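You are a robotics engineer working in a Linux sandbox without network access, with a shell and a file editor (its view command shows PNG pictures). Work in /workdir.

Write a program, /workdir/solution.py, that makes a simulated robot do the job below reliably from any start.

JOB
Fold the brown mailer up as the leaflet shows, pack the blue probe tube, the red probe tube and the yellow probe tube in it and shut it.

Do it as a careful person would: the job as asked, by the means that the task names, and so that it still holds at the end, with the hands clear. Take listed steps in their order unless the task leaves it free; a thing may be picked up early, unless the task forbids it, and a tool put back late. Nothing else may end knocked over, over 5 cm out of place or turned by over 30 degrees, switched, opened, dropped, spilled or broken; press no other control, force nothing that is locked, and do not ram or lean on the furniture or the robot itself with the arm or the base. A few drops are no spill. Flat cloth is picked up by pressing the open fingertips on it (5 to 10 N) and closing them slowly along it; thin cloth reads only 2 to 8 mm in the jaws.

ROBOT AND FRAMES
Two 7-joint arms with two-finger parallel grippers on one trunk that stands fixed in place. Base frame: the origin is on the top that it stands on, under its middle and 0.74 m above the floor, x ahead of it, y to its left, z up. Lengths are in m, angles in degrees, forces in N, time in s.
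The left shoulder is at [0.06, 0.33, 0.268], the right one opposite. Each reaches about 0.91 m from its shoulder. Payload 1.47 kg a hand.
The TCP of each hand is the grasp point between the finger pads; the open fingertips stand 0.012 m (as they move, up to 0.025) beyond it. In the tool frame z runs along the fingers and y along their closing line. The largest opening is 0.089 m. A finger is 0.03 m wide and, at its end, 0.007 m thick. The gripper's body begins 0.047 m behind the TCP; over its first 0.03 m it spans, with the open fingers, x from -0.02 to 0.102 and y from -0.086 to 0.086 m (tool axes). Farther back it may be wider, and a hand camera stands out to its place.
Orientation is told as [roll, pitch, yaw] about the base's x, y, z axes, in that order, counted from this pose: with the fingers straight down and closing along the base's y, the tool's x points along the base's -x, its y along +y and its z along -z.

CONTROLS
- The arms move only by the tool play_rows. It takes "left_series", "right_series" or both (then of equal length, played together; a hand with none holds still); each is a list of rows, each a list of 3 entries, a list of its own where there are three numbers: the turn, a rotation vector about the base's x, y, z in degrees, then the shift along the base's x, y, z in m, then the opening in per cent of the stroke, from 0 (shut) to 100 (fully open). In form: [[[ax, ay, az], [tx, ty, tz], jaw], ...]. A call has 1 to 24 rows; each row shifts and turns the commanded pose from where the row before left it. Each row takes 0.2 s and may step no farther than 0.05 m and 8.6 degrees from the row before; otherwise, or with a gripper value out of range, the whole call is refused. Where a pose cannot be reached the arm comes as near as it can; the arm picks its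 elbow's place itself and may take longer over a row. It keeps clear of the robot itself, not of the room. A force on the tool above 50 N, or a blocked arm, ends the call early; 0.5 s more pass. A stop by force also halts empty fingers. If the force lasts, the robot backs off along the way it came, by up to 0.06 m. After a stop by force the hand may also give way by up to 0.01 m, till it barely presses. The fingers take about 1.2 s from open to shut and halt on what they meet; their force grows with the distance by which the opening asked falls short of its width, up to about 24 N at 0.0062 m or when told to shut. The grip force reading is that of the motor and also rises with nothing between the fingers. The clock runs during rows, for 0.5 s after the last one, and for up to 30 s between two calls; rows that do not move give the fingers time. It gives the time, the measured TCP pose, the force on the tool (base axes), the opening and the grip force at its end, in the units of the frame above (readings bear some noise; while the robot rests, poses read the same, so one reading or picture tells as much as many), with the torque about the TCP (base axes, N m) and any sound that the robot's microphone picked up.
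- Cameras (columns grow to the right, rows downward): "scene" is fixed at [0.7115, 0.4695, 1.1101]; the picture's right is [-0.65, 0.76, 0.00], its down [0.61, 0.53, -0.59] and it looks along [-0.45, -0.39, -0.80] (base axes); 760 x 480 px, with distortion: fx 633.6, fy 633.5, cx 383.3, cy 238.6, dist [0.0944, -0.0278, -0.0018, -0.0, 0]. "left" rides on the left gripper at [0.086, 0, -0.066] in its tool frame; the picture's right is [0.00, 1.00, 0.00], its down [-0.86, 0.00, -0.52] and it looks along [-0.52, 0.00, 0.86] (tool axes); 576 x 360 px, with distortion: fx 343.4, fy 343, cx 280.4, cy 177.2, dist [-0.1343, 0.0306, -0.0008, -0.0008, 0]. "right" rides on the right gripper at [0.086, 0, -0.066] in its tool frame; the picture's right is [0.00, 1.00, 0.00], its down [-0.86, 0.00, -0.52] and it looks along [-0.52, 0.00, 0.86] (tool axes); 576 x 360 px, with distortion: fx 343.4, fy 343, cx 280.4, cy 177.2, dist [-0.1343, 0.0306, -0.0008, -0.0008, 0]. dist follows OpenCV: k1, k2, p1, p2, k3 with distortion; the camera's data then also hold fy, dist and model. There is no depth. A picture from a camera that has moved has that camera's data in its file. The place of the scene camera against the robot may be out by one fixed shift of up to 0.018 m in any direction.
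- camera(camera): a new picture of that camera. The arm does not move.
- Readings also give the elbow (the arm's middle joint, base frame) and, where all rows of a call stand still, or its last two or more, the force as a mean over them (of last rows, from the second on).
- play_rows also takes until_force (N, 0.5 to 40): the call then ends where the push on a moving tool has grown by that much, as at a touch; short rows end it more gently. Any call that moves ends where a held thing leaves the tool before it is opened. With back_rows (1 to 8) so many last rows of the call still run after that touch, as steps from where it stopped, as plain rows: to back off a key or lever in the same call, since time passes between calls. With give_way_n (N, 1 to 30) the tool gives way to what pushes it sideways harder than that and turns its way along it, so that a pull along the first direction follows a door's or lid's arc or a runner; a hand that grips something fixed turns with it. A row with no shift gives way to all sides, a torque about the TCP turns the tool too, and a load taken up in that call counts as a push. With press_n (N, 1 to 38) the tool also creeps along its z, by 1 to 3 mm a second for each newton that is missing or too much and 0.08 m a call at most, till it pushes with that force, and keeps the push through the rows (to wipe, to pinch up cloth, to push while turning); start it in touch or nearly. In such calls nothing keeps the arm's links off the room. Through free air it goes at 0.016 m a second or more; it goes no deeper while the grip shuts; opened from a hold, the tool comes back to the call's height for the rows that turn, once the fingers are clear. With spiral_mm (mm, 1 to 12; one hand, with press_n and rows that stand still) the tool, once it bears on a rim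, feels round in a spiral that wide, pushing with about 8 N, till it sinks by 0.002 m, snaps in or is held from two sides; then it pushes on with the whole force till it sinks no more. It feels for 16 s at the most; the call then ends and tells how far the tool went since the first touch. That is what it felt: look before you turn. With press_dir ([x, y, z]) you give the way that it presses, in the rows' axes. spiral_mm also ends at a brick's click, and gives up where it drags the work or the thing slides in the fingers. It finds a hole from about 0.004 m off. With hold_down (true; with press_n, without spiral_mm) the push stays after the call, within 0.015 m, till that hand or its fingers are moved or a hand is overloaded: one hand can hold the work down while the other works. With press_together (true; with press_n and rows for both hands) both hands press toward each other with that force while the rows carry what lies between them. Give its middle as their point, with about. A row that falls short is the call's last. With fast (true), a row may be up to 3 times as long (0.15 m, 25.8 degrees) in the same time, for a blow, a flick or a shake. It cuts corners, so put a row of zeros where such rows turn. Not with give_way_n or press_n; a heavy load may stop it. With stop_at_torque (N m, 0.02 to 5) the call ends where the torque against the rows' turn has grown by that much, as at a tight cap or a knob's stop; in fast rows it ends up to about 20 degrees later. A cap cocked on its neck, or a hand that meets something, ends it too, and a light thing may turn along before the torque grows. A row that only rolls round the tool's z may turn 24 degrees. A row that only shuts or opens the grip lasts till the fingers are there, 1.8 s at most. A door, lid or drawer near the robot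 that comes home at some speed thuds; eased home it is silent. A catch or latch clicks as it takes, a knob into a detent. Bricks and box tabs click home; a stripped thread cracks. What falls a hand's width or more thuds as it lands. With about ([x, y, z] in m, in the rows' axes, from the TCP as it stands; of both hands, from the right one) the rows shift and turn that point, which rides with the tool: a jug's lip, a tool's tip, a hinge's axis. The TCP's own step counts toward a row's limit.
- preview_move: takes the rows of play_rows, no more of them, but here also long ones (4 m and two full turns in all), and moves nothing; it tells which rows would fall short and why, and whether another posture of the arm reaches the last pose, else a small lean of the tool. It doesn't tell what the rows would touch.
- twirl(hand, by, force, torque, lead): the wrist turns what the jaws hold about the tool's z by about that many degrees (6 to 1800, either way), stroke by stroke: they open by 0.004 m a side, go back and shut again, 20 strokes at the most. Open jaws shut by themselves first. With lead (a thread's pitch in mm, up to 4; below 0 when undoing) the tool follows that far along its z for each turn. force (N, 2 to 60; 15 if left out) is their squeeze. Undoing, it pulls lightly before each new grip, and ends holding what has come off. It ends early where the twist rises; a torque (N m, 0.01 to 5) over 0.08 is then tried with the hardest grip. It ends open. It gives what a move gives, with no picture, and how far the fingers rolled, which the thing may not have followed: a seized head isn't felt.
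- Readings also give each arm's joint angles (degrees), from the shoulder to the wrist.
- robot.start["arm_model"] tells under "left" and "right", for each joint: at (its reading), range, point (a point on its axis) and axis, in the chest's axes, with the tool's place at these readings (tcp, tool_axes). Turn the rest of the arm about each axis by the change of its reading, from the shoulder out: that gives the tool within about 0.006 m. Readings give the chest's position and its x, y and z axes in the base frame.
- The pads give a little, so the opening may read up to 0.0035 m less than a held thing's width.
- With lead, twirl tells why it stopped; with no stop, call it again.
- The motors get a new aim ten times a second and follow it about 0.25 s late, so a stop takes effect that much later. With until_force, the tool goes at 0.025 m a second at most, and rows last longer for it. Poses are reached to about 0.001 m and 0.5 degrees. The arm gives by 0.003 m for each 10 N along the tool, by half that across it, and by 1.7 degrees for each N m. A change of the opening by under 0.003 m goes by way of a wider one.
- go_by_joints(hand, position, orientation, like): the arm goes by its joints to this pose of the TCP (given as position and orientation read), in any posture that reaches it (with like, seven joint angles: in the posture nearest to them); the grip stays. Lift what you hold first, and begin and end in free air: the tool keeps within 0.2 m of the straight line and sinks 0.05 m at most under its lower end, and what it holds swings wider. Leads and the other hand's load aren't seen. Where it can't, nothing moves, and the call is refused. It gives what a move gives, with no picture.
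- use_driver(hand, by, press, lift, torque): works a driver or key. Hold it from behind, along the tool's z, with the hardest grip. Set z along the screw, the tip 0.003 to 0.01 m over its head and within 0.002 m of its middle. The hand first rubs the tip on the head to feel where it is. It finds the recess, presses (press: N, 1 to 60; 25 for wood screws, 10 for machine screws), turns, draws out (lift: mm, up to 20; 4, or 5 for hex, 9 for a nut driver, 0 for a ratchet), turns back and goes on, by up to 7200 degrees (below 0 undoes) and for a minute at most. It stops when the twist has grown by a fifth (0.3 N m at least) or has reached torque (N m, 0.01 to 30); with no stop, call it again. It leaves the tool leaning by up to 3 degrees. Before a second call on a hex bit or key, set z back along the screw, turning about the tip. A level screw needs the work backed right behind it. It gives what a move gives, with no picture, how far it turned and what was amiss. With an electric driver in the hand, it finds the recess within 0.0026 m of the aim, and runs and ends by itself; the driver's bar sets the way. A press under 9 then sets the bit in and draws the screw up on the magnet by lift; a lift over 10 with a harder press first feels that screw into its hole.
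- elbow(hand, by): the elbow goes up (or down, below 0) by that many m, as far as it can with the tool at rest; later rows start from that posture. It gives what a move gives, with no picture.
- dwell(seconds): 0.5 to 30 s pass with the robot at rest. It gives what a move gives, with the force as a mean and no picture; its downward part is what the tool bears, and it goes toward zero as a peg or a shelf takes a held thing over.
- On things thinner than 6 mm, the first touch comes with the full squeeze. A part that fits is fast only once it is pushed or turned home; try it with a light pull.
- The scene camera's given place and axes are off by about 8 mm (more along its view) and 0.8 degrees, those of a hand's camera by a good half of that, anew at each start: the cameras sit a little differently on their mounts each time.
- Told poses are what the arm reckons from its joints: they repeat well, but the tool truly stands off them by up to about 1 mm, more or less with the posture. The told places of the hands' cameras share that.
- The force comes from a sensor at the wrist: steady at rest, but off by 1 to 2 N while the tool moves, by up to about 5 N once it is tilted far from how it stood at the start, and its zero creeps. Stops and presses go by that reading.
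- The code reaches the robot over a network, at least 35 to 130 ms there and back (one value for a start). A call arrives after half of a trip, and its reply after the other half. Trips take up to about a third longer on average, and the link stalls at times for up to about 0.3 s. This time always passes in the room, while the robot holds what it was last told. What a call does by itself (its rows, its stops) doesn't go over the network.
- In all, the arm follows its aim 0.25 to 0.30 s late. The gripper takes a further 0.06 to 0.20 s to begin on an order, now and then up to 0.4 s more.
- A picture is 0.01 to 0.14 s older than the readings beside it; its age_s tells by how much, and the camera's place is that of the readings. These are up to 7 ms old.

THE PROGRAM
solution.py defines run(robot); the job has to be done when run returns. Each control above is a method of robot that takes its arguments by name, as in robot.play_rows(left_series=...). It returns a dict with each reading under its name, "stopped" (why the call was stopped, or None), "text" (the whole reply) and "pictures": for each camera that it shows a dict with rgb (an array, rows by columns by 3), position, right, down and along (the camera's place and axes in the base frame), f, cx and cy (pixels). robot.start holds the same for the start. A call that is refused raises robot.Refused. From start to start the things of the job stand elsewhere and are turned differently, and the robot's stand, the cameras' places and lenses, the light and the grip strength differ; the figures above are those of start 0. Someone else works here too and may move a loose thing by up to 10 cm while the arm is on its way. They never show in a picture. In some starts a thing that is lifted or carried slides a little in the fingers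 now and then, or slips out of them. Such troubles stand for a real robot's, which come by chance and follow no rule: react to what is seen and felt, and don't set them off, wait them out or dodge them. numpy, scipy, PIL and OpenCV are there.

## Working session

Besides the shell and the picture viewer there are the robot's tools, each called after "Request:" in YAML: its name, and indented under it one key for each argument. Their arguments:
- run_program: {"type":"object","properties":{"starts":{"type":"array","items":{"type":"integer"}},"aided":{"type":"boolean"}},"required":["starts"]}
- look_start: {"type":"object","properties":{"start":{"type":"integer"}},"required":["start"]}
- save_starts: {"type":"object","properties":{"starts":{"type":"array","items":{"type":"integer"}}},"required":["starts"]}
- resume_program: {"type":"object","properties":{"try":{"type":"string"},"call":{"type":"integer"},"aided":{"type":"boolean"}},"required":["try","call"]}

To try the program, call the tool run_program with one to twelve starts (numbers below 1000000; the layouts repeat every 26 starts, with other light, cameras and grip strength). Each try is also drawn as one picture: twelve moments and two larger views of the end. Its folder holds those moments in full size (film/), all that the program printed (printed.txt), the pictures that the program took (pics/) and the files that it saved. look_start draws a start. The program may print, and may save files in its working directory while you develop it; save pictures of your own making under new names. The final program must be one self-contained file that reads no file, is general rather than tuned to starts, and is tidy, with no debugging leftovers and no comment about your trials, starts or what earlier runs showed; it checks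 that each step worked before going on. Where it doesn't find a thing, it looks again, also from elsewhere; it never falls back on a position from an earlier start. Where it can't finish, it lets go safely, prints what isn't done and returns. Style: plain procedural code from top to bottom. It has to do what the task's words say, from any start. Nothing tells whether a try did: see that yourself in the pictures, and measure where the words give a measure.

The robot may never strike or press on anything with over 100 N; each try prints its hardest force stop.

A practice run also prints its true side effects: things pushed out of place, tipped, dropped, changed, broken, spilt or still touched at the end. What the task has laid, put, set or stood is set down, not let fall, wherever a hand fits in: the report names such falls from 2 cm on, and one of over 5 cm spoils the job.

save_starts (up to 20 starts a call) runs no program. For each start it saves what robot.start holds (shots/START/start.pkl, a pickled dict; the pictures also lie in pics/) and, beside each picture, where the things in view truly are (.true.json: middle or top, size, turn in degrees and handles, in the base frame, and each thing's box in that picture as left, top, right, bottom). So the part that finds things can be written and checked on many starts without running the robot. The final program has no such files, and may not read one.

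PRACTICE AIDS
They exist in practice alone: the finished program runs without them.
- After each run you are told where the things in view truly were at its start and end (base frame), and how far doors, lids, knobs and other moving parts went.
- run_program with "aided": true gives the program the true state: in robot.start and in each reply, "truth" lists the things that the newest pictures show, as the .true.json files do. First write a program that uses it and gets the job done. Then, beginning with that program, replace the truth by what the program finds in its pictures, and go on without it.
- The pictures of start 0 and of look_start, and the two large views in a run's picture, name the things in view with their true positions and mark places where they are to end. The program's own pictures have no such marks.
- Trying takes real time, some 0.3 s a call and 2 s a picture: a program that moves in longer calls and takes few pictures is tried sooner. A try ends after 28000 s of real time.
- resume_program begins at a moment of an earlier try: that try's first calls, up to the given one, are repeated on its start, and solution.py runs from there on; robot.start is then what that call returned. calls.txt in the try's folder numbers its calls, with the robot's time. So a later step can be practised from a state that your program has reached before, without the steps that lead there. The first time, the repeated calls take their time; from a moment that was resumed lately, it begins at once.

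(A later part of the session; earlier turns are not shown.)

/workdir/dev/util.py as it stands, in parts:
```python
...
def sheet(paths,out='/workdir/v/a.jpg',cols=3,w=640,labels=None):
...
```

Request:
run_program:
  starts: [5,2,21,15]
  aided: true

```text
start 5: the program ran to its end; ended at 293 s after 142 calls; force stops 1, the hardest at 50 N; side effects: none; picture: runs/043_start5/film.png
truly, at the start (base frame, m): brown mailer middle [0.27, 0.134, 0.002], turned 90.0 degrees; blue probe tube middle [0.093, -0.12, 0.009], turned -179.0 degrees; red probe tube middle [0.178, -0.173, 0.009], turned 173.0 degrees; yellow probe tube middle [0.231, -0.255, 0.009], turned 178.0 degrees; brown mailer front wall middle [0.348, 0.133, 0.002], turned to -0.0 degrees (shut 90.0, open 0.0); brown mailer left front ear middle [0.347, -0.004, 0.002], turned to -0.0 degrees (shut 90.0, open 0.0); brown mailer right front ear middle [0.347, 0.271, 0.002], turned to -0.0 degrees (shut 90.0, open 0.0); brown mailer left outer wall middle [0.27, -0.015, 0.002], turned to -0.0 degrees (shut 90.0, open 0.0); brown mailer left wall top middle [0.27, -0.048, 0.002], turned to 0.0 degrees (shut 90.0, open 0.0); brown mailer left inner wall middle [0.27, -0.08, 0.002], turned to 0.0 degrees (shut 90.0, open 0.0); brown mailer right outer wall middle [0.27, 0.283, 0.002], turned to -0.0 degrees (shut 90.0, open 0.0); brown mailer back wall middle [0.191, 0.134, 0.002], turned to -0.0 degrees (shut 90.0, open 0.0); brown mailer left back ear middle [0.193, -0.004, 0.002], turned to 0.0 degrees (shut 90.0, open 0.0); brown mailer right wall top middle [0.27, 0.315, 0.002], turned to 0.0 degrees (shut 90.0, open 0.0); brown mailer right inner wall middle [0.27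, 0.347, 0.002], turned to 0.0 degrees (shut 90.0, open 0.0); brown mailer lid middle [0.115, 0.134, 0.002], turned to -0.0 degrees (shut 90.0, open 0.0)
truly, at the end (base frame, m): brown mailer middle [0.219, 0.159, 0.002], turned 5.0 degrees; blue probe tube middle [0.093, -0.12, 0.009], turned -179.0 degrees; red probe tube middle [0.178, -0.173, 0.009], turned 173.0 degrees; yellow probe tube middle [0.231, -0.255, 0.009], turned 178.0 degrees; brown mailer right lid wing middle [0.341, 0.242, 0.106], turned to 3.3 degrees (shut 90.0, open 0.0); brown mailer right inner wall middle [0.373, 0.174, 0.063], turned to 6.8 degrees (shut 90.0, open 0.0); brown mailer right wall top middle [0.387, 0.175, 0.034], turned to 80.0 degrees (shut 90.0, open 0.0); brown mailer tuck flap middle [0.211, 0.246, 0.177], turned to 1.0 degrees (shut 90.0, open 0.0); brown mailer right back ear middle [0.33, 0.204, 0.034], turned to 93.7 degrees (shut 90.0, open 0.0); brown mailer right outer wall middle [0.363, 0.173, 0.016], turned to 29.9 degrees (shut 90.0, open 0.0); brown mailer right front ear middle [0.337, 0.135, 0.034], turned to 92.0 degrees (shut 90.0, open 0.0); brown mailer lid middle [0.212, 0.231, 0.105], turned to 0.6 degrees (shut 90.0, open 0.0); brown mailer back wall middle [0.214, 0.214, 0.03], turned to 77.0 degrees (shut 90.0, open 0.0); brown mailer front wall middle [0.224, 0.103, 0.03], turned to 76.8 degrees (shut 90.0, open 0.0)
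truly, parts that move: brown mailer front wall turns from 90 (shut) to 0 (open) degrees: -0 at the start, -0 to 139.8 on the way, 76.8 at the end; brown mailer left front ear turns from 90 (shut) to 0 (open) degrees: -0 at the start, -10.3 to -0 on the way, -0.6 at the end; brown mailer right front ear turns from 90 (shut) to 0 (open) degrees: -0 at the start, -10.3 to 161.4 on the way, 92 at the end; brown mailer left outer wall turns from 90 (shut) to 0 (open) degrees: -0 at the start, -0 to 0.3 on the way, 0.1 at the end; brown mailer left wall top turns from 90 (shut) to 0 (open) degrees: 0 at the start, 0 to 0 on the way, -0 at the end; brown mailer left inner wall turns from 90 (shut) to 0 (open) degrees: 0 at the start, 0 to 0 on the way, -0 at the end; brown mailer right outer wall turns from 90 (shut) to 0 (open) degrees: -0 at the start, -0.2 to 90 on the way, 29.9 at the end; brown mailer back wall turns from 90 (shut) to 0 (open) degrees: -0 at the start, -0 to 141.7 on the way, 77 at the end
   0 c0 == 0 finding the mailer and the tubes
  25 c17 [270. 134.  90.] bench 348 421
  25 c17 == 1 folding the front wall
  38 c25 270 134 90 off 0 0 0 
  54 c32 270 135 90 off 0 1 0 front=81 
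  54 c32 == 2 folding the back wall
  83 c46 261 147 -90 off -2 2 0 wt+=2 
 106 c54 257 148 -88 off -4 1 2 back=82 
 106 c54 == 3 folding the first side
 134 c67 253 145 0 off 0 0 0 back=79 
 163 c77 253 149 1 off 0 4 1 front=74 back=76 fe+=92 
 180 c84 253 150 1 off 0 1 0 back=74 be+=94 
 203 c94 253 151 2 off 0 1 1 front=81 back=82 w+=3 
 245 c113 TROUBLE the side wall's tab did not click into its slot <lambda> fold_side
L_position: [0.4278, 0.1447, 0.1449]; L_contact_force: [-0.3, -0.3, -0.1]; L_joint angles: [3.8, 0.0, 26.6, 130.6, -9.2, 56.2, -52.2]; R_position: [0.2035, 0.1353, 0.0293]; R_contact_force: [-0.6, -1.6, 20.6]; R_joint angles: [79.6, 18.9, -6.2, 133.9, 15.6, 17.6, 149.4]
 260 c125 250 148 2 off -3 -3 0 fe+=74 be+=89 ow+=32 wt+=42 iw+=59 
 271 c131 251 151 2 off 1 3 0 
 278 c133 TROUBLE the left hand stopped in row 19 (left hand): the force on the tool passed its limit at 50 N (the readings are from after the stop); the commanded pose is now the measured one <lambda> fold_side fold_ears crease_flap move
L_position: [0.3942, 0.143, 0.0571]; L_contact_force: [0.3, -0.1, 0.2]; L_joint angles: [7.4, 28.2, 12.1, 112.7, 13.7, 77.0, -68.1]; R_position: [0.192, 0.1359, 0.0298]; R_contact_force: [-0.6, -0.1, 1.0]; R_joint angles: [50.9, 19.9, 21.0, 134.3, -8.9, 17.7, 165.9]

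start 2: the program crashed; ended at 18 s after 10 calls; force stops 0; side effects: none; picture: runs/043_start2/film.png
truly, at the start (base frame, m): brown mailer middle [0.23, 0.277, 0.002], turned 74.0 degrees; blue probe tube middle [0.26, -0.003, 0.009], turned -171.0 degrees; brown mailer inside top [0.226, 0.278, 0.003], turned 74.0 degrees; red probe tube middle [0.14, -0.073, 0.009], turned -173.0 degrees; yellow probe tube middle [0.234, -0.202, 0.009], turned 156.0 degrees; brown mailer right front ear middle [0.342, 0.387, 0.002], turned to -0.0 degrees (shut 90.0, open 0.0); brown mailer right inner wall middle [0.29, 0.482, 0.002], turned to 0.0 degrees (shut 90.0, open 0.0); brown mailer right outer wall middle [0.272, 0.42, 0.002], turned to -0.0 degrees (shut 90.0, open 0.0); brown mailer front wall middle [0.305, 0.255, 0.002], turned to 0.0 degrees (shut 90.0, open 0.0); brown mailer left front ear middle [0.265, 0.124, 0.002], turned to -0.0 degrees (shut 90.0, open 0.0); brown mailer back wall middle [0.154, 0.299, 0.002], turned to -0.0 degrees (shut 90.0, open 0.0)
truly, at the end (base frame, m): brown mailer middle [0.23, 0.277, 0.002], turned 74.0 degrees; blue probe tube middle [0.26, -0.003, 0.009], turned -171.0 degrees; brown mailer inside top [0.226, 0.278, 0.003], turned 74.0 degrees; red probe tube middle [0.14, -0.073, 0.009], turned -173.0 degrees; yellow probe tube middle [0.234, -0.202, 0.009], turned 156.0 degrees; brown mailer front wall middle [0.305, 0.255, 0.002], turned to 0.0 degrees (shut 90.0, open 0.0); brown mailer right front ear middle [0.342, 0.387, 0.002], turned to -0.0 degrees (shut 90.0, open 0.0); brown mailer left front ear middle [0.265, 0.124, 0.002], turned to -0.0 degrees (shut 90.0, open 0.0);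 towel middle [0.161, -0.492, 0.016], its own corners [[0.185, -0.493, 0.001], [0.205, -0.425, 0.019], [0.203, -0.437, 0.019], [0.104, -0.581, 0.001]], 28% lying open
truly, parts that move: brown mailer right front ear turns from 90 (shut) to 0 (open) degrees: -0 at the start, -0 to -0 on the way, -0 at the end; brown mailer right inner wall turns from 90 (shut) to 0 (open) degrees: 0 at the start, 0 to 0 on the way, 0 at the end; brown mailer right outer wall turns from 90 (shut) to 0 (open) degrees: -0 at the start, -0 to -0 on the way, -0 at the end; brown mailer front wall turns from 90 (shut) to 0 (open) degrees: 0 at the start, 0 to 0 on the way, 0 at the end; brown mailer left front ear turns from 90 (shut) to 0 (open) degrees: -0 at the start, -0 to -0 on the way, -0 at the end; brown mailer back wall turns from 90 (shut) to 0 (open) degrees: -0 at the start, -0 to -0 on the way, -0 at the end; brown mailer left outer wall turns from 90 (shut) to 0 (open) degrees: -0 at the start, -0 to -0 on the way, -0 at the end; brown mailer left wall top turns from 90 (shut) to 0 (open) degrees: -0 at the start, -0 to -0 on the way, -0 at the end
   0 c0 == 0 finding the mailer and the tubes
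   7 c3 TROUBLE the left hand could not reach its goal survey move
L_position: [0.3288, 0.1999, 0.2624]; L_contact_force: [-0.1, 0.0, 0.1]; L_joint angles: [-109.1, -115.5, 25.1, 130.2, 62.7, 154.6, 175.4]; L hand out of reach, approached as far as the arm can: row 7 (row 7: joint 2, 7 at its end (1 is at the shoulder); short by 0.008 m and 2.0 degrees); R_position: [0.4203, -0.2202, 0.25]; R_contact_force: [0.1, -0.2, 0.5]; R_joint angles: [15.5, -18.7, 1.3, 132.2, 0.4, 66.6, 16.5]
Traceback (most recent call last):
  File "solution.py", line 839, in run
    run_steps(steps)
    ~~~~~~~~~^^^^^^^
  File "solution.py", line 948, in run_steps
    if attempt: look_at_mailer()
                ~~~~~~~~~~~~~~^^
  File "solution.py", line 888, in look_at_mailer
    x, y, _ = state['place']
              ~~~~~^^^^^^^^^
KeyError: 'place'

start 21: the program ran to its end; ended at 361 s after 179 calls; force stops 0; side effects: none; picture: runs/043_start21/film.png
truly, at the start (base frame, m): brown mailer middle [0.2, 0.184, 0.002], turned 74.0 degrees; blue probe tube middle [0.13, -0.103, 0.009], turned -176.0 degrees; brown mailer inside top [0.196, 0.185, 0.003], turned 74.0 degrees; red probe tube middle [0.035, -0.153, 0.009], turned -179.0 degrees; yellow probe tube middle [0.046, -0.198, 0.009], turned -180.0 degrees; brown mailer right front ear middle [0.312, 0.294, 0.002], turned to -0.0 degrees (shut 90.0, open 0.0); brown mailer right inner wall middle [0.259, 0.389, 0.002], turned to 0.0 degrees (shut 90.0, open 0.0); brown mailer right wall top middle [0.25, 0.358, 0.002], turned to 0.0 degrees (shut 90.0, open 0.0); brown mailer right outer wall middle [0.241, 0.327, 0.002], turned to -0.0 degrees (shut 90.0, open 0.0); brown mailer left front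 ear middle [0.236, 0.03, 0.002], turned to -0.0 degrees (shut 90.0, open 0.0); brown mailer front wall middle [0.275, 0.162, 0.002], turned to 0.0 degrees (shut 90.0, open 0.0); brown mailer left inner wall middle [0.141, -0.022, 0.002], turned to 0.0 degrees (shut 90.0, open 0.0); brown mailer left wall top middle [0.15, 0.009, 0.002], turned to -0.0 degrees (shut 90.0, open 0.0); brown mailer left outer wall middle [0.159, 0.04, 0.002], turned to -0.0 degrees (shut 90.0, open 0.0); brown mailer right back ear middle [0.164, 0.337, 0.002], turned to 0.0 degrees (shut 90.0, open 0.0)
truly, at the end (base frame, m): brown mailer middle [0.234, 0.15, 0.002], turned 2.0 degrees; blue probe tube middle [0.13, -0.103, 0.009], turned -176.0 degrees; brown mailer inside top [0.234, 0.154, 0.003], turned 2.0 degrees; red probe tube middle [0.035, -0.153, 0.009], turned -179.0 degrees; yellow probe tube middle [0.046, -0.198, 0.009], turned -180.0 degrees; brown mailer right lid wing middle [0.361, 0.219, 0.107], turned to 3.5 degrees (shut 90.0, open 0.0); brown mailer right inner wall middle [0.413, 0.157, 0.036], turned to 56.7 degrees (shut 90.0, open 0.0); brown mailer tuck flap middle [0.231, 0.225, 0.179], turned to 0.9 degrees (shut 90.0, open 0.0); brown mailer right back ear middle [0.345, 0.187, 0.033], turned to 98.9 degrees (shut 90.0, open 0.0); brown mailer right wall top middle [0.415, 0.157, 0.006], turned to 39.5 degrees (shut 90.0, open 0.0); brown mailer right front ear middle [0.351, 0.122, 0.033], turned to 90.4 degrees (shut 90.0, open 0.0); brown mailer lid middle [0.232, 0.215, 0.107], turned to 1.0 degrees (shut 90.0, open 0.0); brown mailer right outer wall middle [0.383, 0.156, 0.002], turned to 1.9 degrees (shut 90.0, open 0.0); brown mailer back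 wall middle [0.232, 0.204, 0.031], turned to 80.8 degrees (shut 90.0, open 0.0); brown mailer front wall middle [0.236, 0.097, 0.03], turned to 80.6 degrees (shut 90.0, open 0.0)
truly, parts that move: brown mailer right front ear turns from 90 (shut) to 0 (open) degrees: -0 at the start, -10.5 to 158.5 on the way, 90.4 at the end; brown mailer right inner wall turns from 90 (shut) to 0 (open) degrees: 0 at the start, 0 to 111.4 on the way, 56.7 at the end; brown mailer right wall top turns from 90 (shut) to 0 (open) degrees: 0 at the start, 0 to 73.8 on the way, 39.5 at the end; brown mailer right outer wall turns from 90 (shut) to 0 (open) degrees: -0 at the start, -0.2 to 90.7 on the way, 1.9 at the end; brown mailer left front ear turns from 90 (shut) to 0 (open) degrees: -0 at the start, -10.5 to -0 on the way, -0.5 at the end; brown mailer front wall turns from 90 (shut) to 0 (open) degrees: 0 at the start, 0 to 139.9 on the way, 80.6 at the end; brown mailer left inner wall turns from 90 (shut) to 0 (open) degrees: 0 at the start, 0 to 0 on the way, -0 at the end; brown mailer left wall top turns from 90 (shut) to 0 (open) degrees: -0 at the start, -0 to -0 on the way, -0 at the end
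   0 c0 == 0 finding the mailer and the tubes
  23 c17 [200. 184.  74.] bench 298 479
  23 c17 == 1 folding the front wall
  37 c27 230 186 76 off -18 2 2 
  42 c33 230 187 76 off 0 1 0 
  59 c40 229 189 76 off -1 2 0 front=81 
  59 c40 == 2 folding the back wall
  89 c54 232 166 -90 off -1 1 0 wt+=2 
 112 c62 227 168 -89 off -5 2 1 back=82 
 112 c62 == 3 folding the first side
 139 c76 235 144 0 off 2 -1 0 back=79 
 167 c86 235 148 1 off 0 4 1 front=75 back=76 fe+=90 
 185 c93 235 148 1 off 0 0 0 back=74 
 204 c100 235 149 1 off 0 1 0 be+=99 
 227 c110 235 149 1 off 0 0 0 front=81 back=82 w+=3 
 267 c129 TROUBLE the side wall's tab did not click into its slot <lambda> fold_side
L_position: [0.4127, 0.1401, 0.1463]; L_contact_force: [-0.6, -0.2, -0.2]; L_joint angles: [4.0, -2.5, 27.9, 132.9, -8.1, 55.9, -52.6]; R_position: [0.1831, 0.1338, 0.0289]; R_contact_force: [-0.8, -1.3, 20.1]; R_joint angles: [78.0, 18.0, -2.5, 135.4, 11.7, 16.9, 154.7]
 283 c141 235 147 1 off 0 -2 0 fe+=74 be+=89 ow+=24 wt+=41 iw+=57 
 294 c147 235 148 1 off 0 1 0 
 311 c154 236 151 2 off 1 3 1 front=75 fe+=91 
 328 c163 236 151 2 off 0 0 0 front=81 
 347 c170 TROUBLE the side wall is 3 mm thick between the fingers <lambda> fold_side roll_side
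L_position: [0.3508, 0.1418, 0.1146]; L_contact_force: [-0.4, -0.2, -0.3]; L_joint angles: [24.2, -12.6, 9.7, 150.5, 0.6, 42.9, -54.7]; R_position: [0.1838, 0.1342, 0.0289]; R_contact_force: [-0.9, -1.5, 19.0]; R_joint angles: [54.6, 19.1, 18.4, 135.3, -9.4, 17.0, 169.0]

start 15: the program ran to its end; ended at 367 s after 181 calls; force stops 0; side effects: none; picture: runs/043_start15/film.png
truly, at the start (base frame, m): brown mailer middle [0.219, 0.167, 0.002], turned 57.0 degrees; blue probe tube middle [0.234, -0.066, 0.009], turned -147.0 degrees; brown mailer inside top [0.216, 0.169, 0.003], turned 57.0 degrees; red probe tube middle [0.175, -0.166, 0.009], turned -179.0 degrees; yellow probe tube middle [0.206, -0.229, 0.009], turned -174.0 degrees; brown mailer right front ear middle [0.358, 0.239, 0.002], turned to -0.0 degrees (shut 90.0, open 0.0); brown mailer front wall middle [0.284, 0.124, 0.002], turned to 0.0 degrees (shut 90.0, open 0.0); brown mailer right outer wall middle [0.3, 0.291, 0.002], turned to -0.0 degrees (shut 90.0, open 0.0); brown mailer right wall top middle [0.318, 0.319, 0.002], turned to -0.0 degrees (shut 90.0, open 0.0); brown mailer right inner wall middle [0.336, 0.346, 0.002], turned to 0.0 degrees (shut 90.0, open 0.0); brown mailer right back ear middle [0.229, 0.324, 0.002], turned to 0.0 degrees (shut 90.0, open 0.0); brown mailer left front ear middle [0.208, 0.01, 0.002], turned to -0.0 degrees (shut 90.0, open 0.0); brown mailer back wall middle [0.153, 0.21, 0.002], turned to -0.0 degrees (shut 90.0, open 0.0); brown mailer left outer wall middle [0.137, 0.042, 0.002], turned to -0.0 degrees (shut 90.0, open 0.0); brown mailer right lid wing middle [0.16, 0.36, 0.002], turned to 0.0 degrees (shut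 90.0, open 0.0); brown mailer left wall top middle [0.119, 0.014, 0.002], turned to -0.0 degrees (shut 90.0, open 0.0)
truly, at the end (base frame, m): brown mailer middle [0.217, 0.188, 0.002], turned 44.0 degrees; blue probe tube middle [0.241, -0.072, 0.009], turned -146.0 degrees; brown mailer inside top [0.214, 0.191, 0.003], turned 44.0 degrees; red probe tube middle [0.175, -0.166, 0.009], turned -179.0 degrees; yellow probe tube middle [0.206, -0.229, 0.009], turned -174.0 degrees; brown mailer right lid wing middle [0.266, 0.323, 0.107], turned to 4.9 degrees (shut 90.0, open 0.0); brown mailer right inner wall middle [0.343, 0.311, 0.04], turned to 60.1 degrees (shut 90.0, open 0.0); brown mailer right front ear middle [0.325, 0.243, 0.034], turned to 90.8 degrees (shut 90.0, open 0.0); brown mailer right wall top middle [0.346, 0.314, 0.01], turned to 39.0 degrees (shut 90.0, open 0.0); brown mailer tuck flap middle [0.165, 0.241, 0.179], turned to 0.9 degrees (shut 90.0, open 0.0); brown mailer right outer wall middle [0.324, 0.292, 0.004], turned to 5.4 degrees (shut 90.0, open 0.0); brown mailer right back ear middle [0.276, 0.291, 0.032], turned to 94.5 degrees (shut 90.0, open 0.0); brown mailer front wall middle [0.257, 0.147, 0.03], turned to 73.8 degrees (shut 90.0, open 0.0); brown mailer lid middle [0.172, 0.234, 0.107], turned to 0.2 degrees (shut 90.0, open 0.0); brown mailer left front ear middle [0.159, 0.051, 0.028], turned to -0.6 degrees (shut 90.0, open 0.0); brown mailer back wall middle [0.18, 0.226, 0.031], turned to 81.4 degrees (shut 90.0, open 0.0)
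truly, parts that move: brown mailer right front ear turns from 90 (shut) to 0 (open) degrees: -0 at the start, -9.8 to 164.6 on the way, 90.8 at the end; brown mailer front wall turns from 90 (shut) to 0 (open) degrees: 0 at the start, 0 to 139.5 on the way, 73.8 at the end; brown mailer right outer wall turns from 90 (shut) to 0 (open) degrees: -0 at the start, -0.3 to 90.1 on the way, 5.4 at the end; brown mailer right wall top turns from 90 (shut) to 0 (open) degrees: -0 at the start, -0 to 69.4 on the way, 39 at the end; brown mailer right inner wall turns from 90 (shut) to 0 (open) degrees: 0 at the start, 0 to 111.2 on the way, 60.1 at the end; brown mailer right back ear turns from 90 (shut) to 0 (open) degrees: 0 at the start, -12.5 to 162 on the way, 94.5 at the end; brown mailer left front ear turns from 90 (shut) to 0 (open) degrees: -0 at the start, -9.8 to -0 on the way, -0.6 at the end; brown mailer back wall turns from 90 (shut) to 0 (open) degrees: -0 at the start, -0.4 to 142 on the way, 81.4 at the end
   0 c0 == 0 finding the mailer and the tubes
  24 c17 [219. 167.  57.] bench 348 472
  24 c17 == 1 folding the front wall
  38 c27 292 166 63 off -43 -1 6 
  44 c33 293 167 63 off 1 1 0 
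  61 c40 292 168 64 off -1 1 1 front=81 
  61 c40 == 2 folding the back wall
  90 c54 281 256 -90 off -2 1 0 
 115 c62 277 258 -88 off -4 2 2 back=82 wt+=2 
 115 c62 == 3 folding the first side
 142 c76 253 144 0 off 0 -1 0 back=78 
 172 c86 254 149 2 off 1 5 2 front=72 back=76 fe+=95 
 190 c93 254 149 2 off 0 0 0 back=74 be+=95 
 212 c103 252 151 3 off -2 2 1 front=80 back=82 w+=3 
 254 c123 TROUBLE the side wall's tab did not click into its slot <lambda> fold_side
L_position: [0.4305, 0.1463, 0.1489]; L_contact_force: [-0.5, -0.4, -0.3]; L_joint angles: [1.4, -0.3, 28.6, 130.2, -9.0, 56.5, -52.4]; R_position: [0.2021, 0.1345, 0.029]; R_contact_force: [-0.7, -2.3, 19.9]; R_joint angles: [80.4, 18.8, -6.7, 134.1, 15.1, 17.5, 150.3]
 269 c135 252 148 2 off 0 -3 -1 back=74 fe+=76 be+=91 ow+=23 wt+=41 iw+=61 
 280 c141 252 149 2 off 0 1 0 
 297 c148 253 151 3 off 1 2 1 front=75 fe+=95 be+=95 
 320 c158 218 190 45 off -35 39 42 front=80 
 334 c165 218 190 45 off 0 0 0 back=82 
 353 c172 TROUBLE the side wall is 3 mm thick between the fingers <lambda> fold_side roll_side
L_position: [0.3083, 0.2626, 0.1145]; L_contact_force: [-0.2, 0.1, -0.4]; L_joint angles: [-6.9, -35.5, 25.4, 165.8, 17.7, 49.7, -42.8]; R_position: [0.201, 0.1355, 0.0292]; R_contact_force: [-2.3, -1.2, 19.6]; R_joint angles: [50.4, 20.2, 20.5, 134.0, -10.4, 17.4, 166.8]
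```

View /workdir/runs/043_start5/film.png

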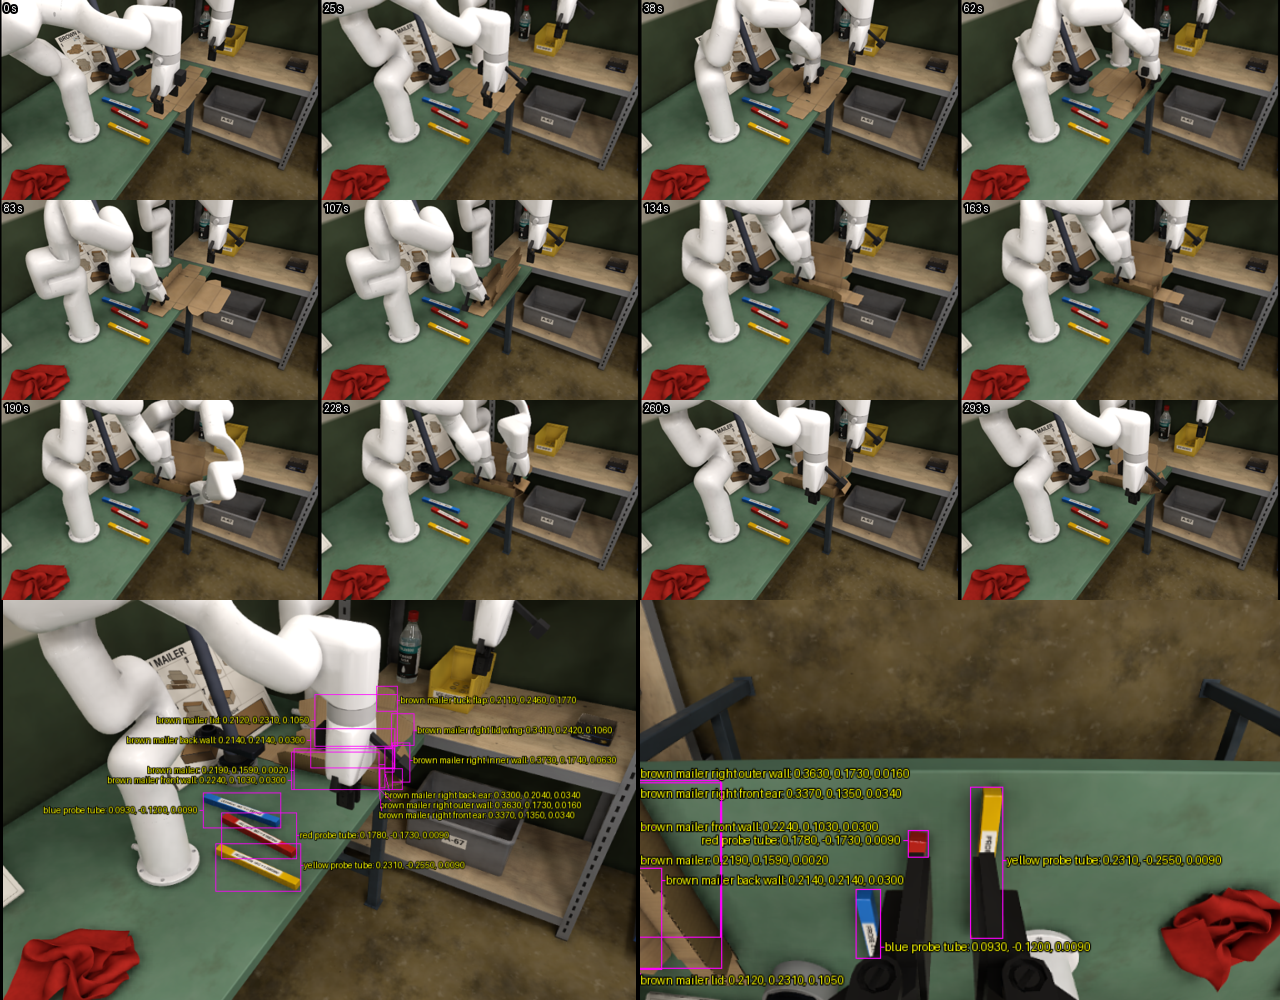

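```bash
cd /workdir; sed -n 92,116p runs/043_start5/calls.txt | cut -c1-330; ls runs/043_start5 runs/043_start5/pics | head -80; ls dev
```

```text
92 203.1 s play_rows
93 203.2 s camera
94 203.2 s camera
95 206.7 s play_rows
96 209.0 s play_rows
97 214.4 s play_rows
98 218.4 s play_rows
99 219.8 s play_rows
100 221.4 s play_rows
101 222.6 s play_rows
102 224.2 s play_rows
103 225.6 s play_rows
104 227.8 s play_rows
105 229.3 s play_rows
106 231.3 s play_rows
107 232.7 s play_rows
108 234.9 s play_rows
109 236.3 s play_rows
110 238.4 s play_rows
111 240.0 s play_rows
112 242.2 s play_rows
113 244.6 s play_rows
114 244.7 s camera
115 244.8 s camera
116 244.8 s camera
runs/043_start5:
calls.txt
film
film.png
look001.pkl
look002.pkl
look003.pkl
look004.pkl
look005.pkl
look006.pkl
look007.pkl
look008.pkl
look009.pkl
look010.pkl
look011.pkl
pics
printed.txt
solution.py
step0.pkl
step1.pkl
step2.pkl
step3.pkl

runs/043_start5/pics:
000_left.json
000_left.png
000_right.json
000_right.png
000_scene.json
000_scene.png
002_right.json
002_right.png
005_left.json
005_left.png
007_left.json
007_left.png
009_left.json
009_left.png
013_right.json
013_right.png
016_right.json
016_right.png
018_right.json
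018_right.png
021_scene.json
021_scene.png
030_left.json
030_left.png
031_scene.json
031_scene.png
039_left.json
039_left.png
040_scene.json
040_scene.png
057_left.json
057_left.png
058_scene.json
058_scene.png
068_left.json
068_left.png
069_scene.json
069_scene.png
085_left.json
085_left.png
086_scene.json
086_scene.png
098_left.json
098_left.png
099_scene.json
099_scene.png
106_left.json
106_left.png
107_scene.json
107_scene.png
118_left.json
118_left.png
119_scene.json
119_scene.png
142_scene.json
142_scene.png
dry.py
dry2.py
e1.py
e10.py
e11.py
e12.py
e13.py
e14.py
e15.py
e16.py
e17.py
e18.py
e19.py
e2.py
e20.py
e21.py
e22.py
e23.py
e24.py
e25.py
e26.py
e3.py
e30.py
e4.py
e5.py
e6.py
e7.py
e8.py
e9.py
g1.py
g2.py
gap.py
ik.py
kin.py
lib0.py
lib1.py
lib2.py
m1.py
m2.py
model.py
o1.py
o2.py
p1.py
t1.py
util.py
wing.py
```

```bash
cd /workdir; grep -l "click\|lock" dev/e*.py dev/lib*.py; ls runs | tail -40 | tr '\n' ' '; echo; cat dev/util.py | head -60; ls runs/043_start5/pics | tail -32 | grep png | tr '\n' ' '
```

```text
dev/lib1.py
016_start5 017_start5 018_start5 019_start5 020_start5 021_start5 022_start5 023_start5 024_start5 025_start5 026_start5 027_start5 028_start5 029_start5 030_start5 031_start5 032_start5 033_start5 034_start5 035_start5 036_start5 037_start5 038_start5 039_start5 040_start10 040_start11 040_start15 040_start17 040_start2 040_start21 041_start2 041_start21 041_start5 042_start2 042_start21 042_start5 043_start15 043_start2 043_start21 043_start5 
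import numpy as np, json, cv2, pickle, glob, os
from PIL import Image, ImageDraw
def load(path):
    c=json.load(open(path.replace('.png','.json')))
    for k in ('position','right','down','along','dist'): c[k]=np.array(c[k],float)
    c['rgb']=np.array(Image.open(path).convert('RGB'))
    return c
def proj(c,P):
    d=np.asarray(P,float)-c['position']
    z=d@c['along']; x=d@c['right']/z; y=d@c['down']/z
    k1,k2,p1,p2,k3=c['dist']; r=x*x+y*y; g=1+k1*r+k2*r*r+k3*r**3
    xd=x*g+2*p1*x*y+p2*(r+2*x*x); yd=y*g+p1*(r+2*y*y)+2*p2*x*y
    return np.stack([c['f']*xd+c['cx'],c['fy']*yd+c['cy']],-1)
def ortho(c,x0,x1,y0,y1,z,res):
    xs=np.arange(x1,x0,-res); ys=np.arange(y1,y0,-res)
    X,Y=np.meshgrid(xs,ys,indexing='ij')
    uv=proj(c,np.stack([X,Y,0*X+z],-1)).astype(np.float32)
    return cv2.remap(c['rgb'],uv[...,0],uv[...,1],cv2.INTER_CUBIC)
def sheet(paths,out='/workdir/v/a.jpg',cols=3,w=640,labels=None):
    ims=[Image.open(p).convert('RGB') if isinstance(p,str) else Image.fromarray(p) for p in paths]
    h=int(w*ims[0].height/ims[0].width); rows=(len(ims)+cols-1)//cols
    S=Image.new('RGB',(w*cols,h*rows))
    for i,a in enumerate(ims):
        a=a.resize((w,h),Image.LANCZOS)
        t=labels[i] if labels else (os.path.basename(paths[i]) if isinstance(paths[i],str) else str(i))
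        ImageDraw.Draw(a).text((4,2),t,fill='yellow',font_size=16)
        S.paste(a,(w*(i%cols),h*(i//cols)))
    S.save(out,quality=88)
098_left.png 099_scene.png 106_left.png 107_scene.png 118_left.png 119_scene.png 142_scene.png 143_left.png 144_right.png 153_left.png 154_scene.png 159_left.png 160_scene.png 163_scene.png 164_left.png 165_right.png 
```

```bash
cd /workdir; grep -l "click" runs/*/printed.txt; grep -n "def roll\|def lock" -A32 dev/lib*.py | head -150
```

```text
runs/026_start5/printed.txt
runs/033_start5/printed.txt
runs/042_start5/printed.txt
runs/043_start15/printed.txt
runs/043_start21/printed.txt
runs/043_start5/printed.txt
dev/lib2.py:13:def rollpose(sv,v,z,t,w,u=12,side=2):
dev/lib2.py-14-    # (v,z): the end of the inner finger's pad; w: opening in mm
dev/lib2.py-15-    R=T(rot([0,1,0],side)@lean(sv*90,t),[1,0,0]); j=w/0.888
dev/lib2.py-16-    y=R[:,1]*np.sign(R[:,1]@B['M'][:,1]*sv)
dev/lib2.py-17-    return (P(u,sv*v,z)+y*w/2000-R[:,2]*tipz(j),R,j)
dev/lib2.py:18:def rollway(sv):
dev/lib2.py-19-    W=[]
dev/lib2.py-20-    for b in np.linspace(-16,80,11):
dev/lib2.py-21-        c,s=cs(b); r=np.interp(b,[-16,20,80],[120,114,98]); W.append((119+r*c,1.5+r*s,np.interp(b,[30,80],[47,32]),45))
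dev/lib2.py-22-    for d in np.linspace(90,180,7):
dev/lib2.py-23-        c,s=cs(d); W.append((119+36*c+7*s,62+36*s,np.interp(d,[90,150,180],[30,12,8]),45))
dev/lib2.py-24-    W+=[(86,48,4,40),(90,36,2,33),(95,26,0,26),(100,20,0,21),(104,16,0,16)]
dev/lib2.py-25-    return W
dev/lib2.py-26-def wallpose(sv,su,a,v=100,z=38):
dev/lib2.py-27-    R=T(lean(sv*(90-su*32),55),lean(sv*(-su*32),90)); c,s=cs(a)
dev/lib2.py-28-    Rl=B['M'].T@R; n=np.array([su*s,0,-c])
dev/lib2.py-29-    pts=np.array([[x,y,0] for x in(-16,16) for y in(-7,7)])@Rl.T; k=pts[np.argmin(pts@n)]
dev/lib2.py-30-    return tip(P(*(np.array([su*(49+z*c),sv*v,1.5+z*s])+1.5*n-k)),R,0)
dev/lib2.py-31-def ear(sv,su,top=158):
dev/lib2.py-32-    p=earpose(sv,su,-15)
dev/lib2.py-33-    move(left=[(p[0]-p[1][:,2]*0.05+Z*0.05,p[1],0),(p[0]-p[1][:,2]*0.05,p[1],0),p]+[earpose(sv,su,a) for a in np.linspace(-10,top,16)]); snap('left')
dev/lib2.py-34-    S['robot'].dwell(seconds=4)
dev/lib2.py-35-    p=earpose(sv,su,90)
dev/lib2.py-36-    move(left=[earpose(sv,su,a) for a in np.linspace(top,90,6)]+[(p[0]-p[1][:,2]*0.05+Z*0.03,p[1])]); snap('left')
dev/lib2.py-37-def side(sv,repush=True):
dev/lib2.py-38-    ear(sv,-1); ear(sv,1)
dev/lib2.py-39-    for su in (1,-1):
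dev/lib2.py-40-        p=wallpose(sv,su,50); o=(p[0]+B['M'][:,1]*0.07*sv+Z*0.02,p[1])
dev/lib2.py-41-        move(left=[o,p,wallpose(sv,su,75),wallpose(sv,su,93)],step=0.015); snap('left')
dev/lib2.py-42-        S['robot'].dwell(seconds=2)
dev/lib2.py-43-        move(left=[p,o])
dev/lib2.py-44-    setbox(*tbox(snap('scene')))
dev/lib2.py-45-    W=rollway(sv); W=[rollpose(sv,*w) for w in W]
dev/lib2.py-46-    move(left=[rollpose(sv,230,60,30,45),rollpose(sv,265,20,30,45),rollpose(sv,262,-30,35,45),W[0]])
dev/lib2.py-47-    for a,b in ((1,18),(18,22),(22,23)):
dev/lib2.py-48-        move(left=W[a:b],step=0.01); snap('left')
dev/lib2.py-49-    move(left=[rollpose(sv,110,16,0,11)]*3+[rollpose(sv,110,16,0,11)[:2]+(8.5,)]*3); snap('left')
dev/lib2.py-50-    jaw('left',30); up('left',0.11); snap('left')
```

```bash
cd /workdir; cat runs/026_start5/printed.txt | cut -c1-260; echo ------; cat runs/033_start5/printed.txt | cut -c1-260 | head -60; echo -----; cat runs/042_start5/printed.txt | cut -c1-200; tail -30 runs/033_start5/solution.py; python3 -c "
from dev.util import *
sheet(['runs/043_start5/pics/'+n for n in ('142_scene.png','143_left.png','144_right.png','153_left.png')],cols=2,w=700)"
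```

```text
     M [0.267, 0.155, 0.002] yaw 1.0 tilt 0, bw=82, fw=82, rfe=89, riw=107, row=90, rwt=72 F [-0.3, -0.6, 0.1] [-1.0, -1.9, 19.4]
[182.8]  l:[0.381, 0.153, 0.0973] F[-0.2, 0.1, 0.2] o0.0 
     M [0.267, 0.155, 0.002] yaw 1.0 tilt 0, bw=82, fw=82, rfe=89, riw=107, row=90, rwt=72 F [-0.2, 0.1, 0.2] [-1.0, -1.8, 19.5]
[184.2]  l:[0.3808, 0.1526, 0.0898] F[-0.3, -0.5, 0.0] o0.0 
     M [0.267, 0.155, 0.002] yaw 1.0 tilt 0, bw=82, fw=82, rfe=89, riw=99, row=90, rwt=80 F [-0.3, -0.5, 0.0] [-1.2, -1.5, 19.5]
[186.1]  l:[0.3823, 0.1521, 0.0882] F[-3.1, 0.4, 8.9] o0.0 ['heard: click']
     M [0.267, 0.155, 0.001] yaw 1.0 tilt 0, bw=82, fw=82, rfe=89, riw=98, row=90, rwt=81 F [-3.1, 0.4, 8.9] [-0.8, -1.6, 19.3]
[188.0]  l:[0.3826, 0.1517, 0.0877] F[-4.9, 1.5, 14.1] o0.0 
     M [0.267, 0.154, 0.001] yaw 1.0 tilt 0, bw=82, fw=82, rfe=89, riw=95, row=89, rwt=84 F [-4.9, 1.5, 14.1] [-0.7, -1.6, 19.1]
[189.9]  l:[0.3829, 0.1512, 0.0873] F[-7.0, 4.3, 25.0] o0.0 
     M [0.268, 0.154, 0.001] yaw 1.0 tilt 0, bw=82, fw=82, rfe=89, riw=93, row=89, rwt=86 F [-7.0, 4.3, 25.0] [-0.3, -1.6, 19.2]
['stopped', 'text', 'time_s', 'left_position', 'left_orientation', 'left_contact_force', 'left_mean force', 'left_ft_torque', 'left_opening', 'left_gripper_force', 'left_joint angles', 'left_elbow', 'right_position', 'right_orientation', 'right_contact_force',
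[191.2]  l:[0.381, 0.1527, 0.14] F[0.0, -0.5, 0.3] o0.0 
     M [0.268, 0.154, 0.002] yaw 1.0 tilt 0, bw=82, fw=82, rfe=89, riw=93, row=89, rwt=86 F [0.0, -0.5, 0.3] [0.3, -1.6, 19.1]
[193.6]  l:[0.3437, 0.1424, 0.153] F[-0.4, 0.2, -0.1] o0.0 ['left hand out of reach, approached as far as the arm can: row 9 (row 9: the arm would meet the other']
['time_s: 193.6', 'left_position: [0.3437, 0.1424, 0.153]', 'left_orientation: [8.9, -5.0, 29.1]', 'left_contact_force: [-0.4, 0.2, -0.1]', 'left_opening: 0.0', 'left_joint angles: [31.9, -14.4, 6.0, 144.2, -7.9, 56.7, -108.1]', 'left_elbow: [0.0381, 0.3369, 0
     M [0.268, 0.154, 0.002] yaw 1.0 tilt 0, bw=82, fw=82, riw=93, rwt=86 F [-0.4, 0.2, -0.1] [0.1, -1.6, 19.5]
------
  308 M [0.235, 0.129, 0.002] -155.0, blue [0.093, -0.12, 0.009] -179.0, bw=85, fw=89, lid=-2, llw=81, lwt=74, rbe=90, red [0.178, -0.173, 0.009] 173.0, rfe=90, riw=85, rlw=1, row=90, rwt=95, yellow [0.231, -0.255, 0.009] 178.0 F [-1, 0, 0] [0, 0, 19] o 0.0 0.
[311.6]  l:[0.333, 0.1877, 0.0888] F[-0.8, -0.3, 0.3] o0.0 ['heard: click']
  312 lbe=89, lfe=89, liw=98, low=90, lwt=81 F [-1, 0, 0] [0, 0, 19] o 0.0 0.0
  314 liw=94, lwt=85 F [-7, 1, 14] [0, 0, 19] o 0.0 0.0
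  320 lid=-3, llw=155 F [0, 1, 0] [-1, 0, 20] o 0.0 0.0
  326 M [0.236, 0.128, 0.002] -156.0, lid=-2, llw=89 F [0, 0, 0] [0, 0, 19] o 0.0 0.0
  332 M [0.235, 0.127, 0.002] -156.0, tf=1 F [0, 0, 0] [0, -1, 0] o 0.0 0.0307
   q [41.7, 36.3, 30.2, 103.8, -24.4, 46.6, -120.7] elbow [0.1992, -0.1698, 0.477]
   q [70.4, 13.2, 1.8, 134.8, -0.8, 31.9, 71.6] elbow [0.0981, -0.218, 0.5411]
  345 M [0.253, 0.143, 0.002] 1.0 F [0, 0, 0] [-2, -4, 10] o 0.0 0.0029
   like [ 10.  -1.  -0. 115.  -0.  67. -79.] 0.0
   q [10.3, -1.4, -0.5, 114.8, 0.1, 66.5, -79.1] elbow [0.1051, 0.3218, 0.5619]
  354 M [0.254, 0.143, 0.003] 1.0 tilt 2, bw=91, fw=91, rlw=20 F [2, 1, -1] [-1, -3, 13] o 0.0 0.0029
  356 rlw=100 F [3, 0, 0] [-1, -2, 11] o 0.0 0.0029
  358 M [0.25, 0.146, 0.002] 2.0, bw=84, fw=90, rlw=145 F [1, -1, -1] [-5, -1, 13] o 0.0 0.0032
  365 M [0.252, 0.145, 0.002] 2.0, rlw=84 F [0, 0, 0] [-4, 0, 12] o 0.0 0.0032
   q [12.1, 31.6, 6.3, 84.3, 9.8, 112.7, -74.2] elbow [0.2521, 0.2829, 0.4899]
  370 M [0.252, 0.142, 0.002] 2.0 F [-1, 0, 0] [-1, 0, 0] o 0.0 0.0307
   q [57.6, -57.5, -5.4, 175.7, -5.2, 61.5, 64.4] elbow [-0.053, -0.518, 0.4701]
  373  F [0, 0, 0] [0, 0, 0] o 0.0 0.04
[-0.2, 0.1, -0.5]
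  377 red [0.177, -0.173, 0.113] 173.0 F [0, 0, 0] [0, 0, -1] o 0.0 0.018
  382 red [0.253, 0.128, 0.049] -178.0 F [0, 0, 0] [0, 0, 0] o 0.0 0.018
  385 red [0.252, 0.128, 0.012] -178.0 F [0, 0, 0] [-1, 0, 0] o 0.0 0.018
tips 13.600130909246712 stopped in row 11 (right hand): the force on the tool changed by as much as was asked; the commanded pose now lies on the row's line, as far along as the tool got [-0.7, 0.1, -0.1] [-0.04, -0.15, -0.02]
  385  F [0, 0, 0] [-1, 0, 0] o 0.0 0.018
-----
   0 c0 == 0 finding the mailer and the tubes
  13 c8 [270. 134.  90.] bench 348 421
  13 c8 == 1 folding the front wall
  36 c22 [270 134  90] off [0 0 0] 
  65 c33 [270 135  90] off [0 1 0] front=82 
  70 c39 [270 135  90] off [0 0 0] 
  70 c39 == 2 folding the back wall
  98 c57 [260 146 -90] off [-3  1  0] 
 111 c66 [261 147 -90] off [1 1 0] wt+=2 
 142 c77 [256 149 -88] off [-5  2  2] back=82 
 148 c84 [256 148 -88] off [ 0 -1  0] 
 148 c84 == 3 folding the first side
 171 c100 [252 143   0] off [-1 -2  0] back=80 
 185 c109 [253 145   0] off [1 2 0] 
 222 c124 [253 148   1] off [0 3 1] front=75 back=76 fe+=91 be+=85 
 256 c139 [253 149   1] off [0 1 0] front=82 back=82 
 283 c151 heard: click
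 290 c158 [254 149   1] off [1 0 0] iw+=96 
 295 c164 [254 148   1] off [ 0 -1  0] wt+=83 
 295 c164 == 4 folding the second side
 323 c178 TROUBLE the left hand could not reach its goal ['<lambda>:843', 'fold_side:613', 'turn_mailer:387', 'look_at_mailer:886', 'move:148']
['left_position: [0.3293, 0.0879, 0.2814]', 'left_contact_force: [-0.1, -0.2, -0.2]', 'left_gripper_force: 0.0', 'left_joint angles: [-1.8, -13.5, 38.4, 117.2, 8.6, 88.0, 0.6]', 'left_elbow: [0.0329, 
            if t['name'].startswith(name): return np.array(t['centre']),(t['yaw']+90)%180-90
def run(robot):
    init(robot); S['q']=2; S['rightj']=0; S['leftj']=0
    setbox(*tbox(snap('scene'))); sv=-1
    R=T(lean(0,10),[1,0,0])
    move(left=[tip(P(10,150*sv,120),R),tip(P(8,113*sv,90),R),tip(P(8,113*sv,72),R)])
    move(left=[tip(P(8,113*sv,58),R)],step=0.004,until_force=2); snap('left')
    move(left=[S['left']]*8,press_n=14,press_dir=[0,0,-1]); snap('left')
    move(left=[tip(P(8,113*sv,90),R),tip(P(10,190*sv,130),R)])
    p=wingpose(sv,70); move(left=[(p[0]-p[1][:,2]*0.05+Z*0.03,p[1]),p]+[wingpose(sv,a) for a in np.linspace(80,168,8)]); snap('left')
    robot.dwell(seconds=4)
    move(left=[wingpose(sv,a) for a in np.linspace(160,70,6)]+[(p[0]-p[1][:,2]*0.05+Z*0.03,p[1])]); snap('left')
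    move(left=[(np.array([0.52,0.25,0.22]),T([0,0,1],[1,0,0]))])
    Rp=T([0,0,1],[0,1,0])
    move(right=[(P(20,40,70),S['right'][1]),(P(30,0,110),S['right'][1]),(P(52,-60,110),Rp,35)]); setbox(*tbox(snap('scene')))
    move(right=[(P(49,-60,110),Rp,35),(P(49,-60,45),Rp,35)]); jaw('right',0); info('right')
    carry('right',[(0.25,0.14,b) for b in np.linspace(200,100,14)]); robot.elbow(hand='right',by=0.3)
    carry('right',[(0.255,0.14,b) for b in np.linspace(100,0,14)]); info('right')
    move(right=[S['right']]*5,press_n=12,hold_down=True,press_dir=[0,0,-1])
    setbox(*tbox(snap('scene')))
    gop('left',np.array([0.52,0.25,0.25]),T([0,0,1],[1,0,0]))
    wing(1,168); info('left')
    move(left=[(np.array([0.52,0.3,0.25]),T([0,0,1],[1,0,0]))])
    jaw('right',35); up('right',0.13); setbox(*tbox(snap('scene')))
    c,a=tube('red'); d=np.array([*cs(a),0]); R=frame(-Z,d)
    move(right=[(np.array([0.25,-0.1,0.15]),R,45),(c+Z*0.12,R,45)]); info('right'); snap('right')
    move(right=[tip(c+Z*0.001,R,20)[:2]+(45,)]); jaw('right',14); up('right',0.14); print(robot.dwell(seconds=1)['right_contact_force']); snap('right')
    R=T([0,0,1],[0,1,0])
    move(right=[tip(P(70,0,110),R,20)[:2],tip(P(14,0,100),R,20)[:2],tip(P(14,0,50),R,20)[:2]]); snap('right')
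    r=move(right=[tip(P(14,0,10),R,20)[:2]],step=0.004,until_force=1.5); snap('right'); print('tips',(S['right'][0][2]-tipz(20))*1000,r['stopped'],r['right_contact_force'],r['right_ft_torque']); snap('scene')
```

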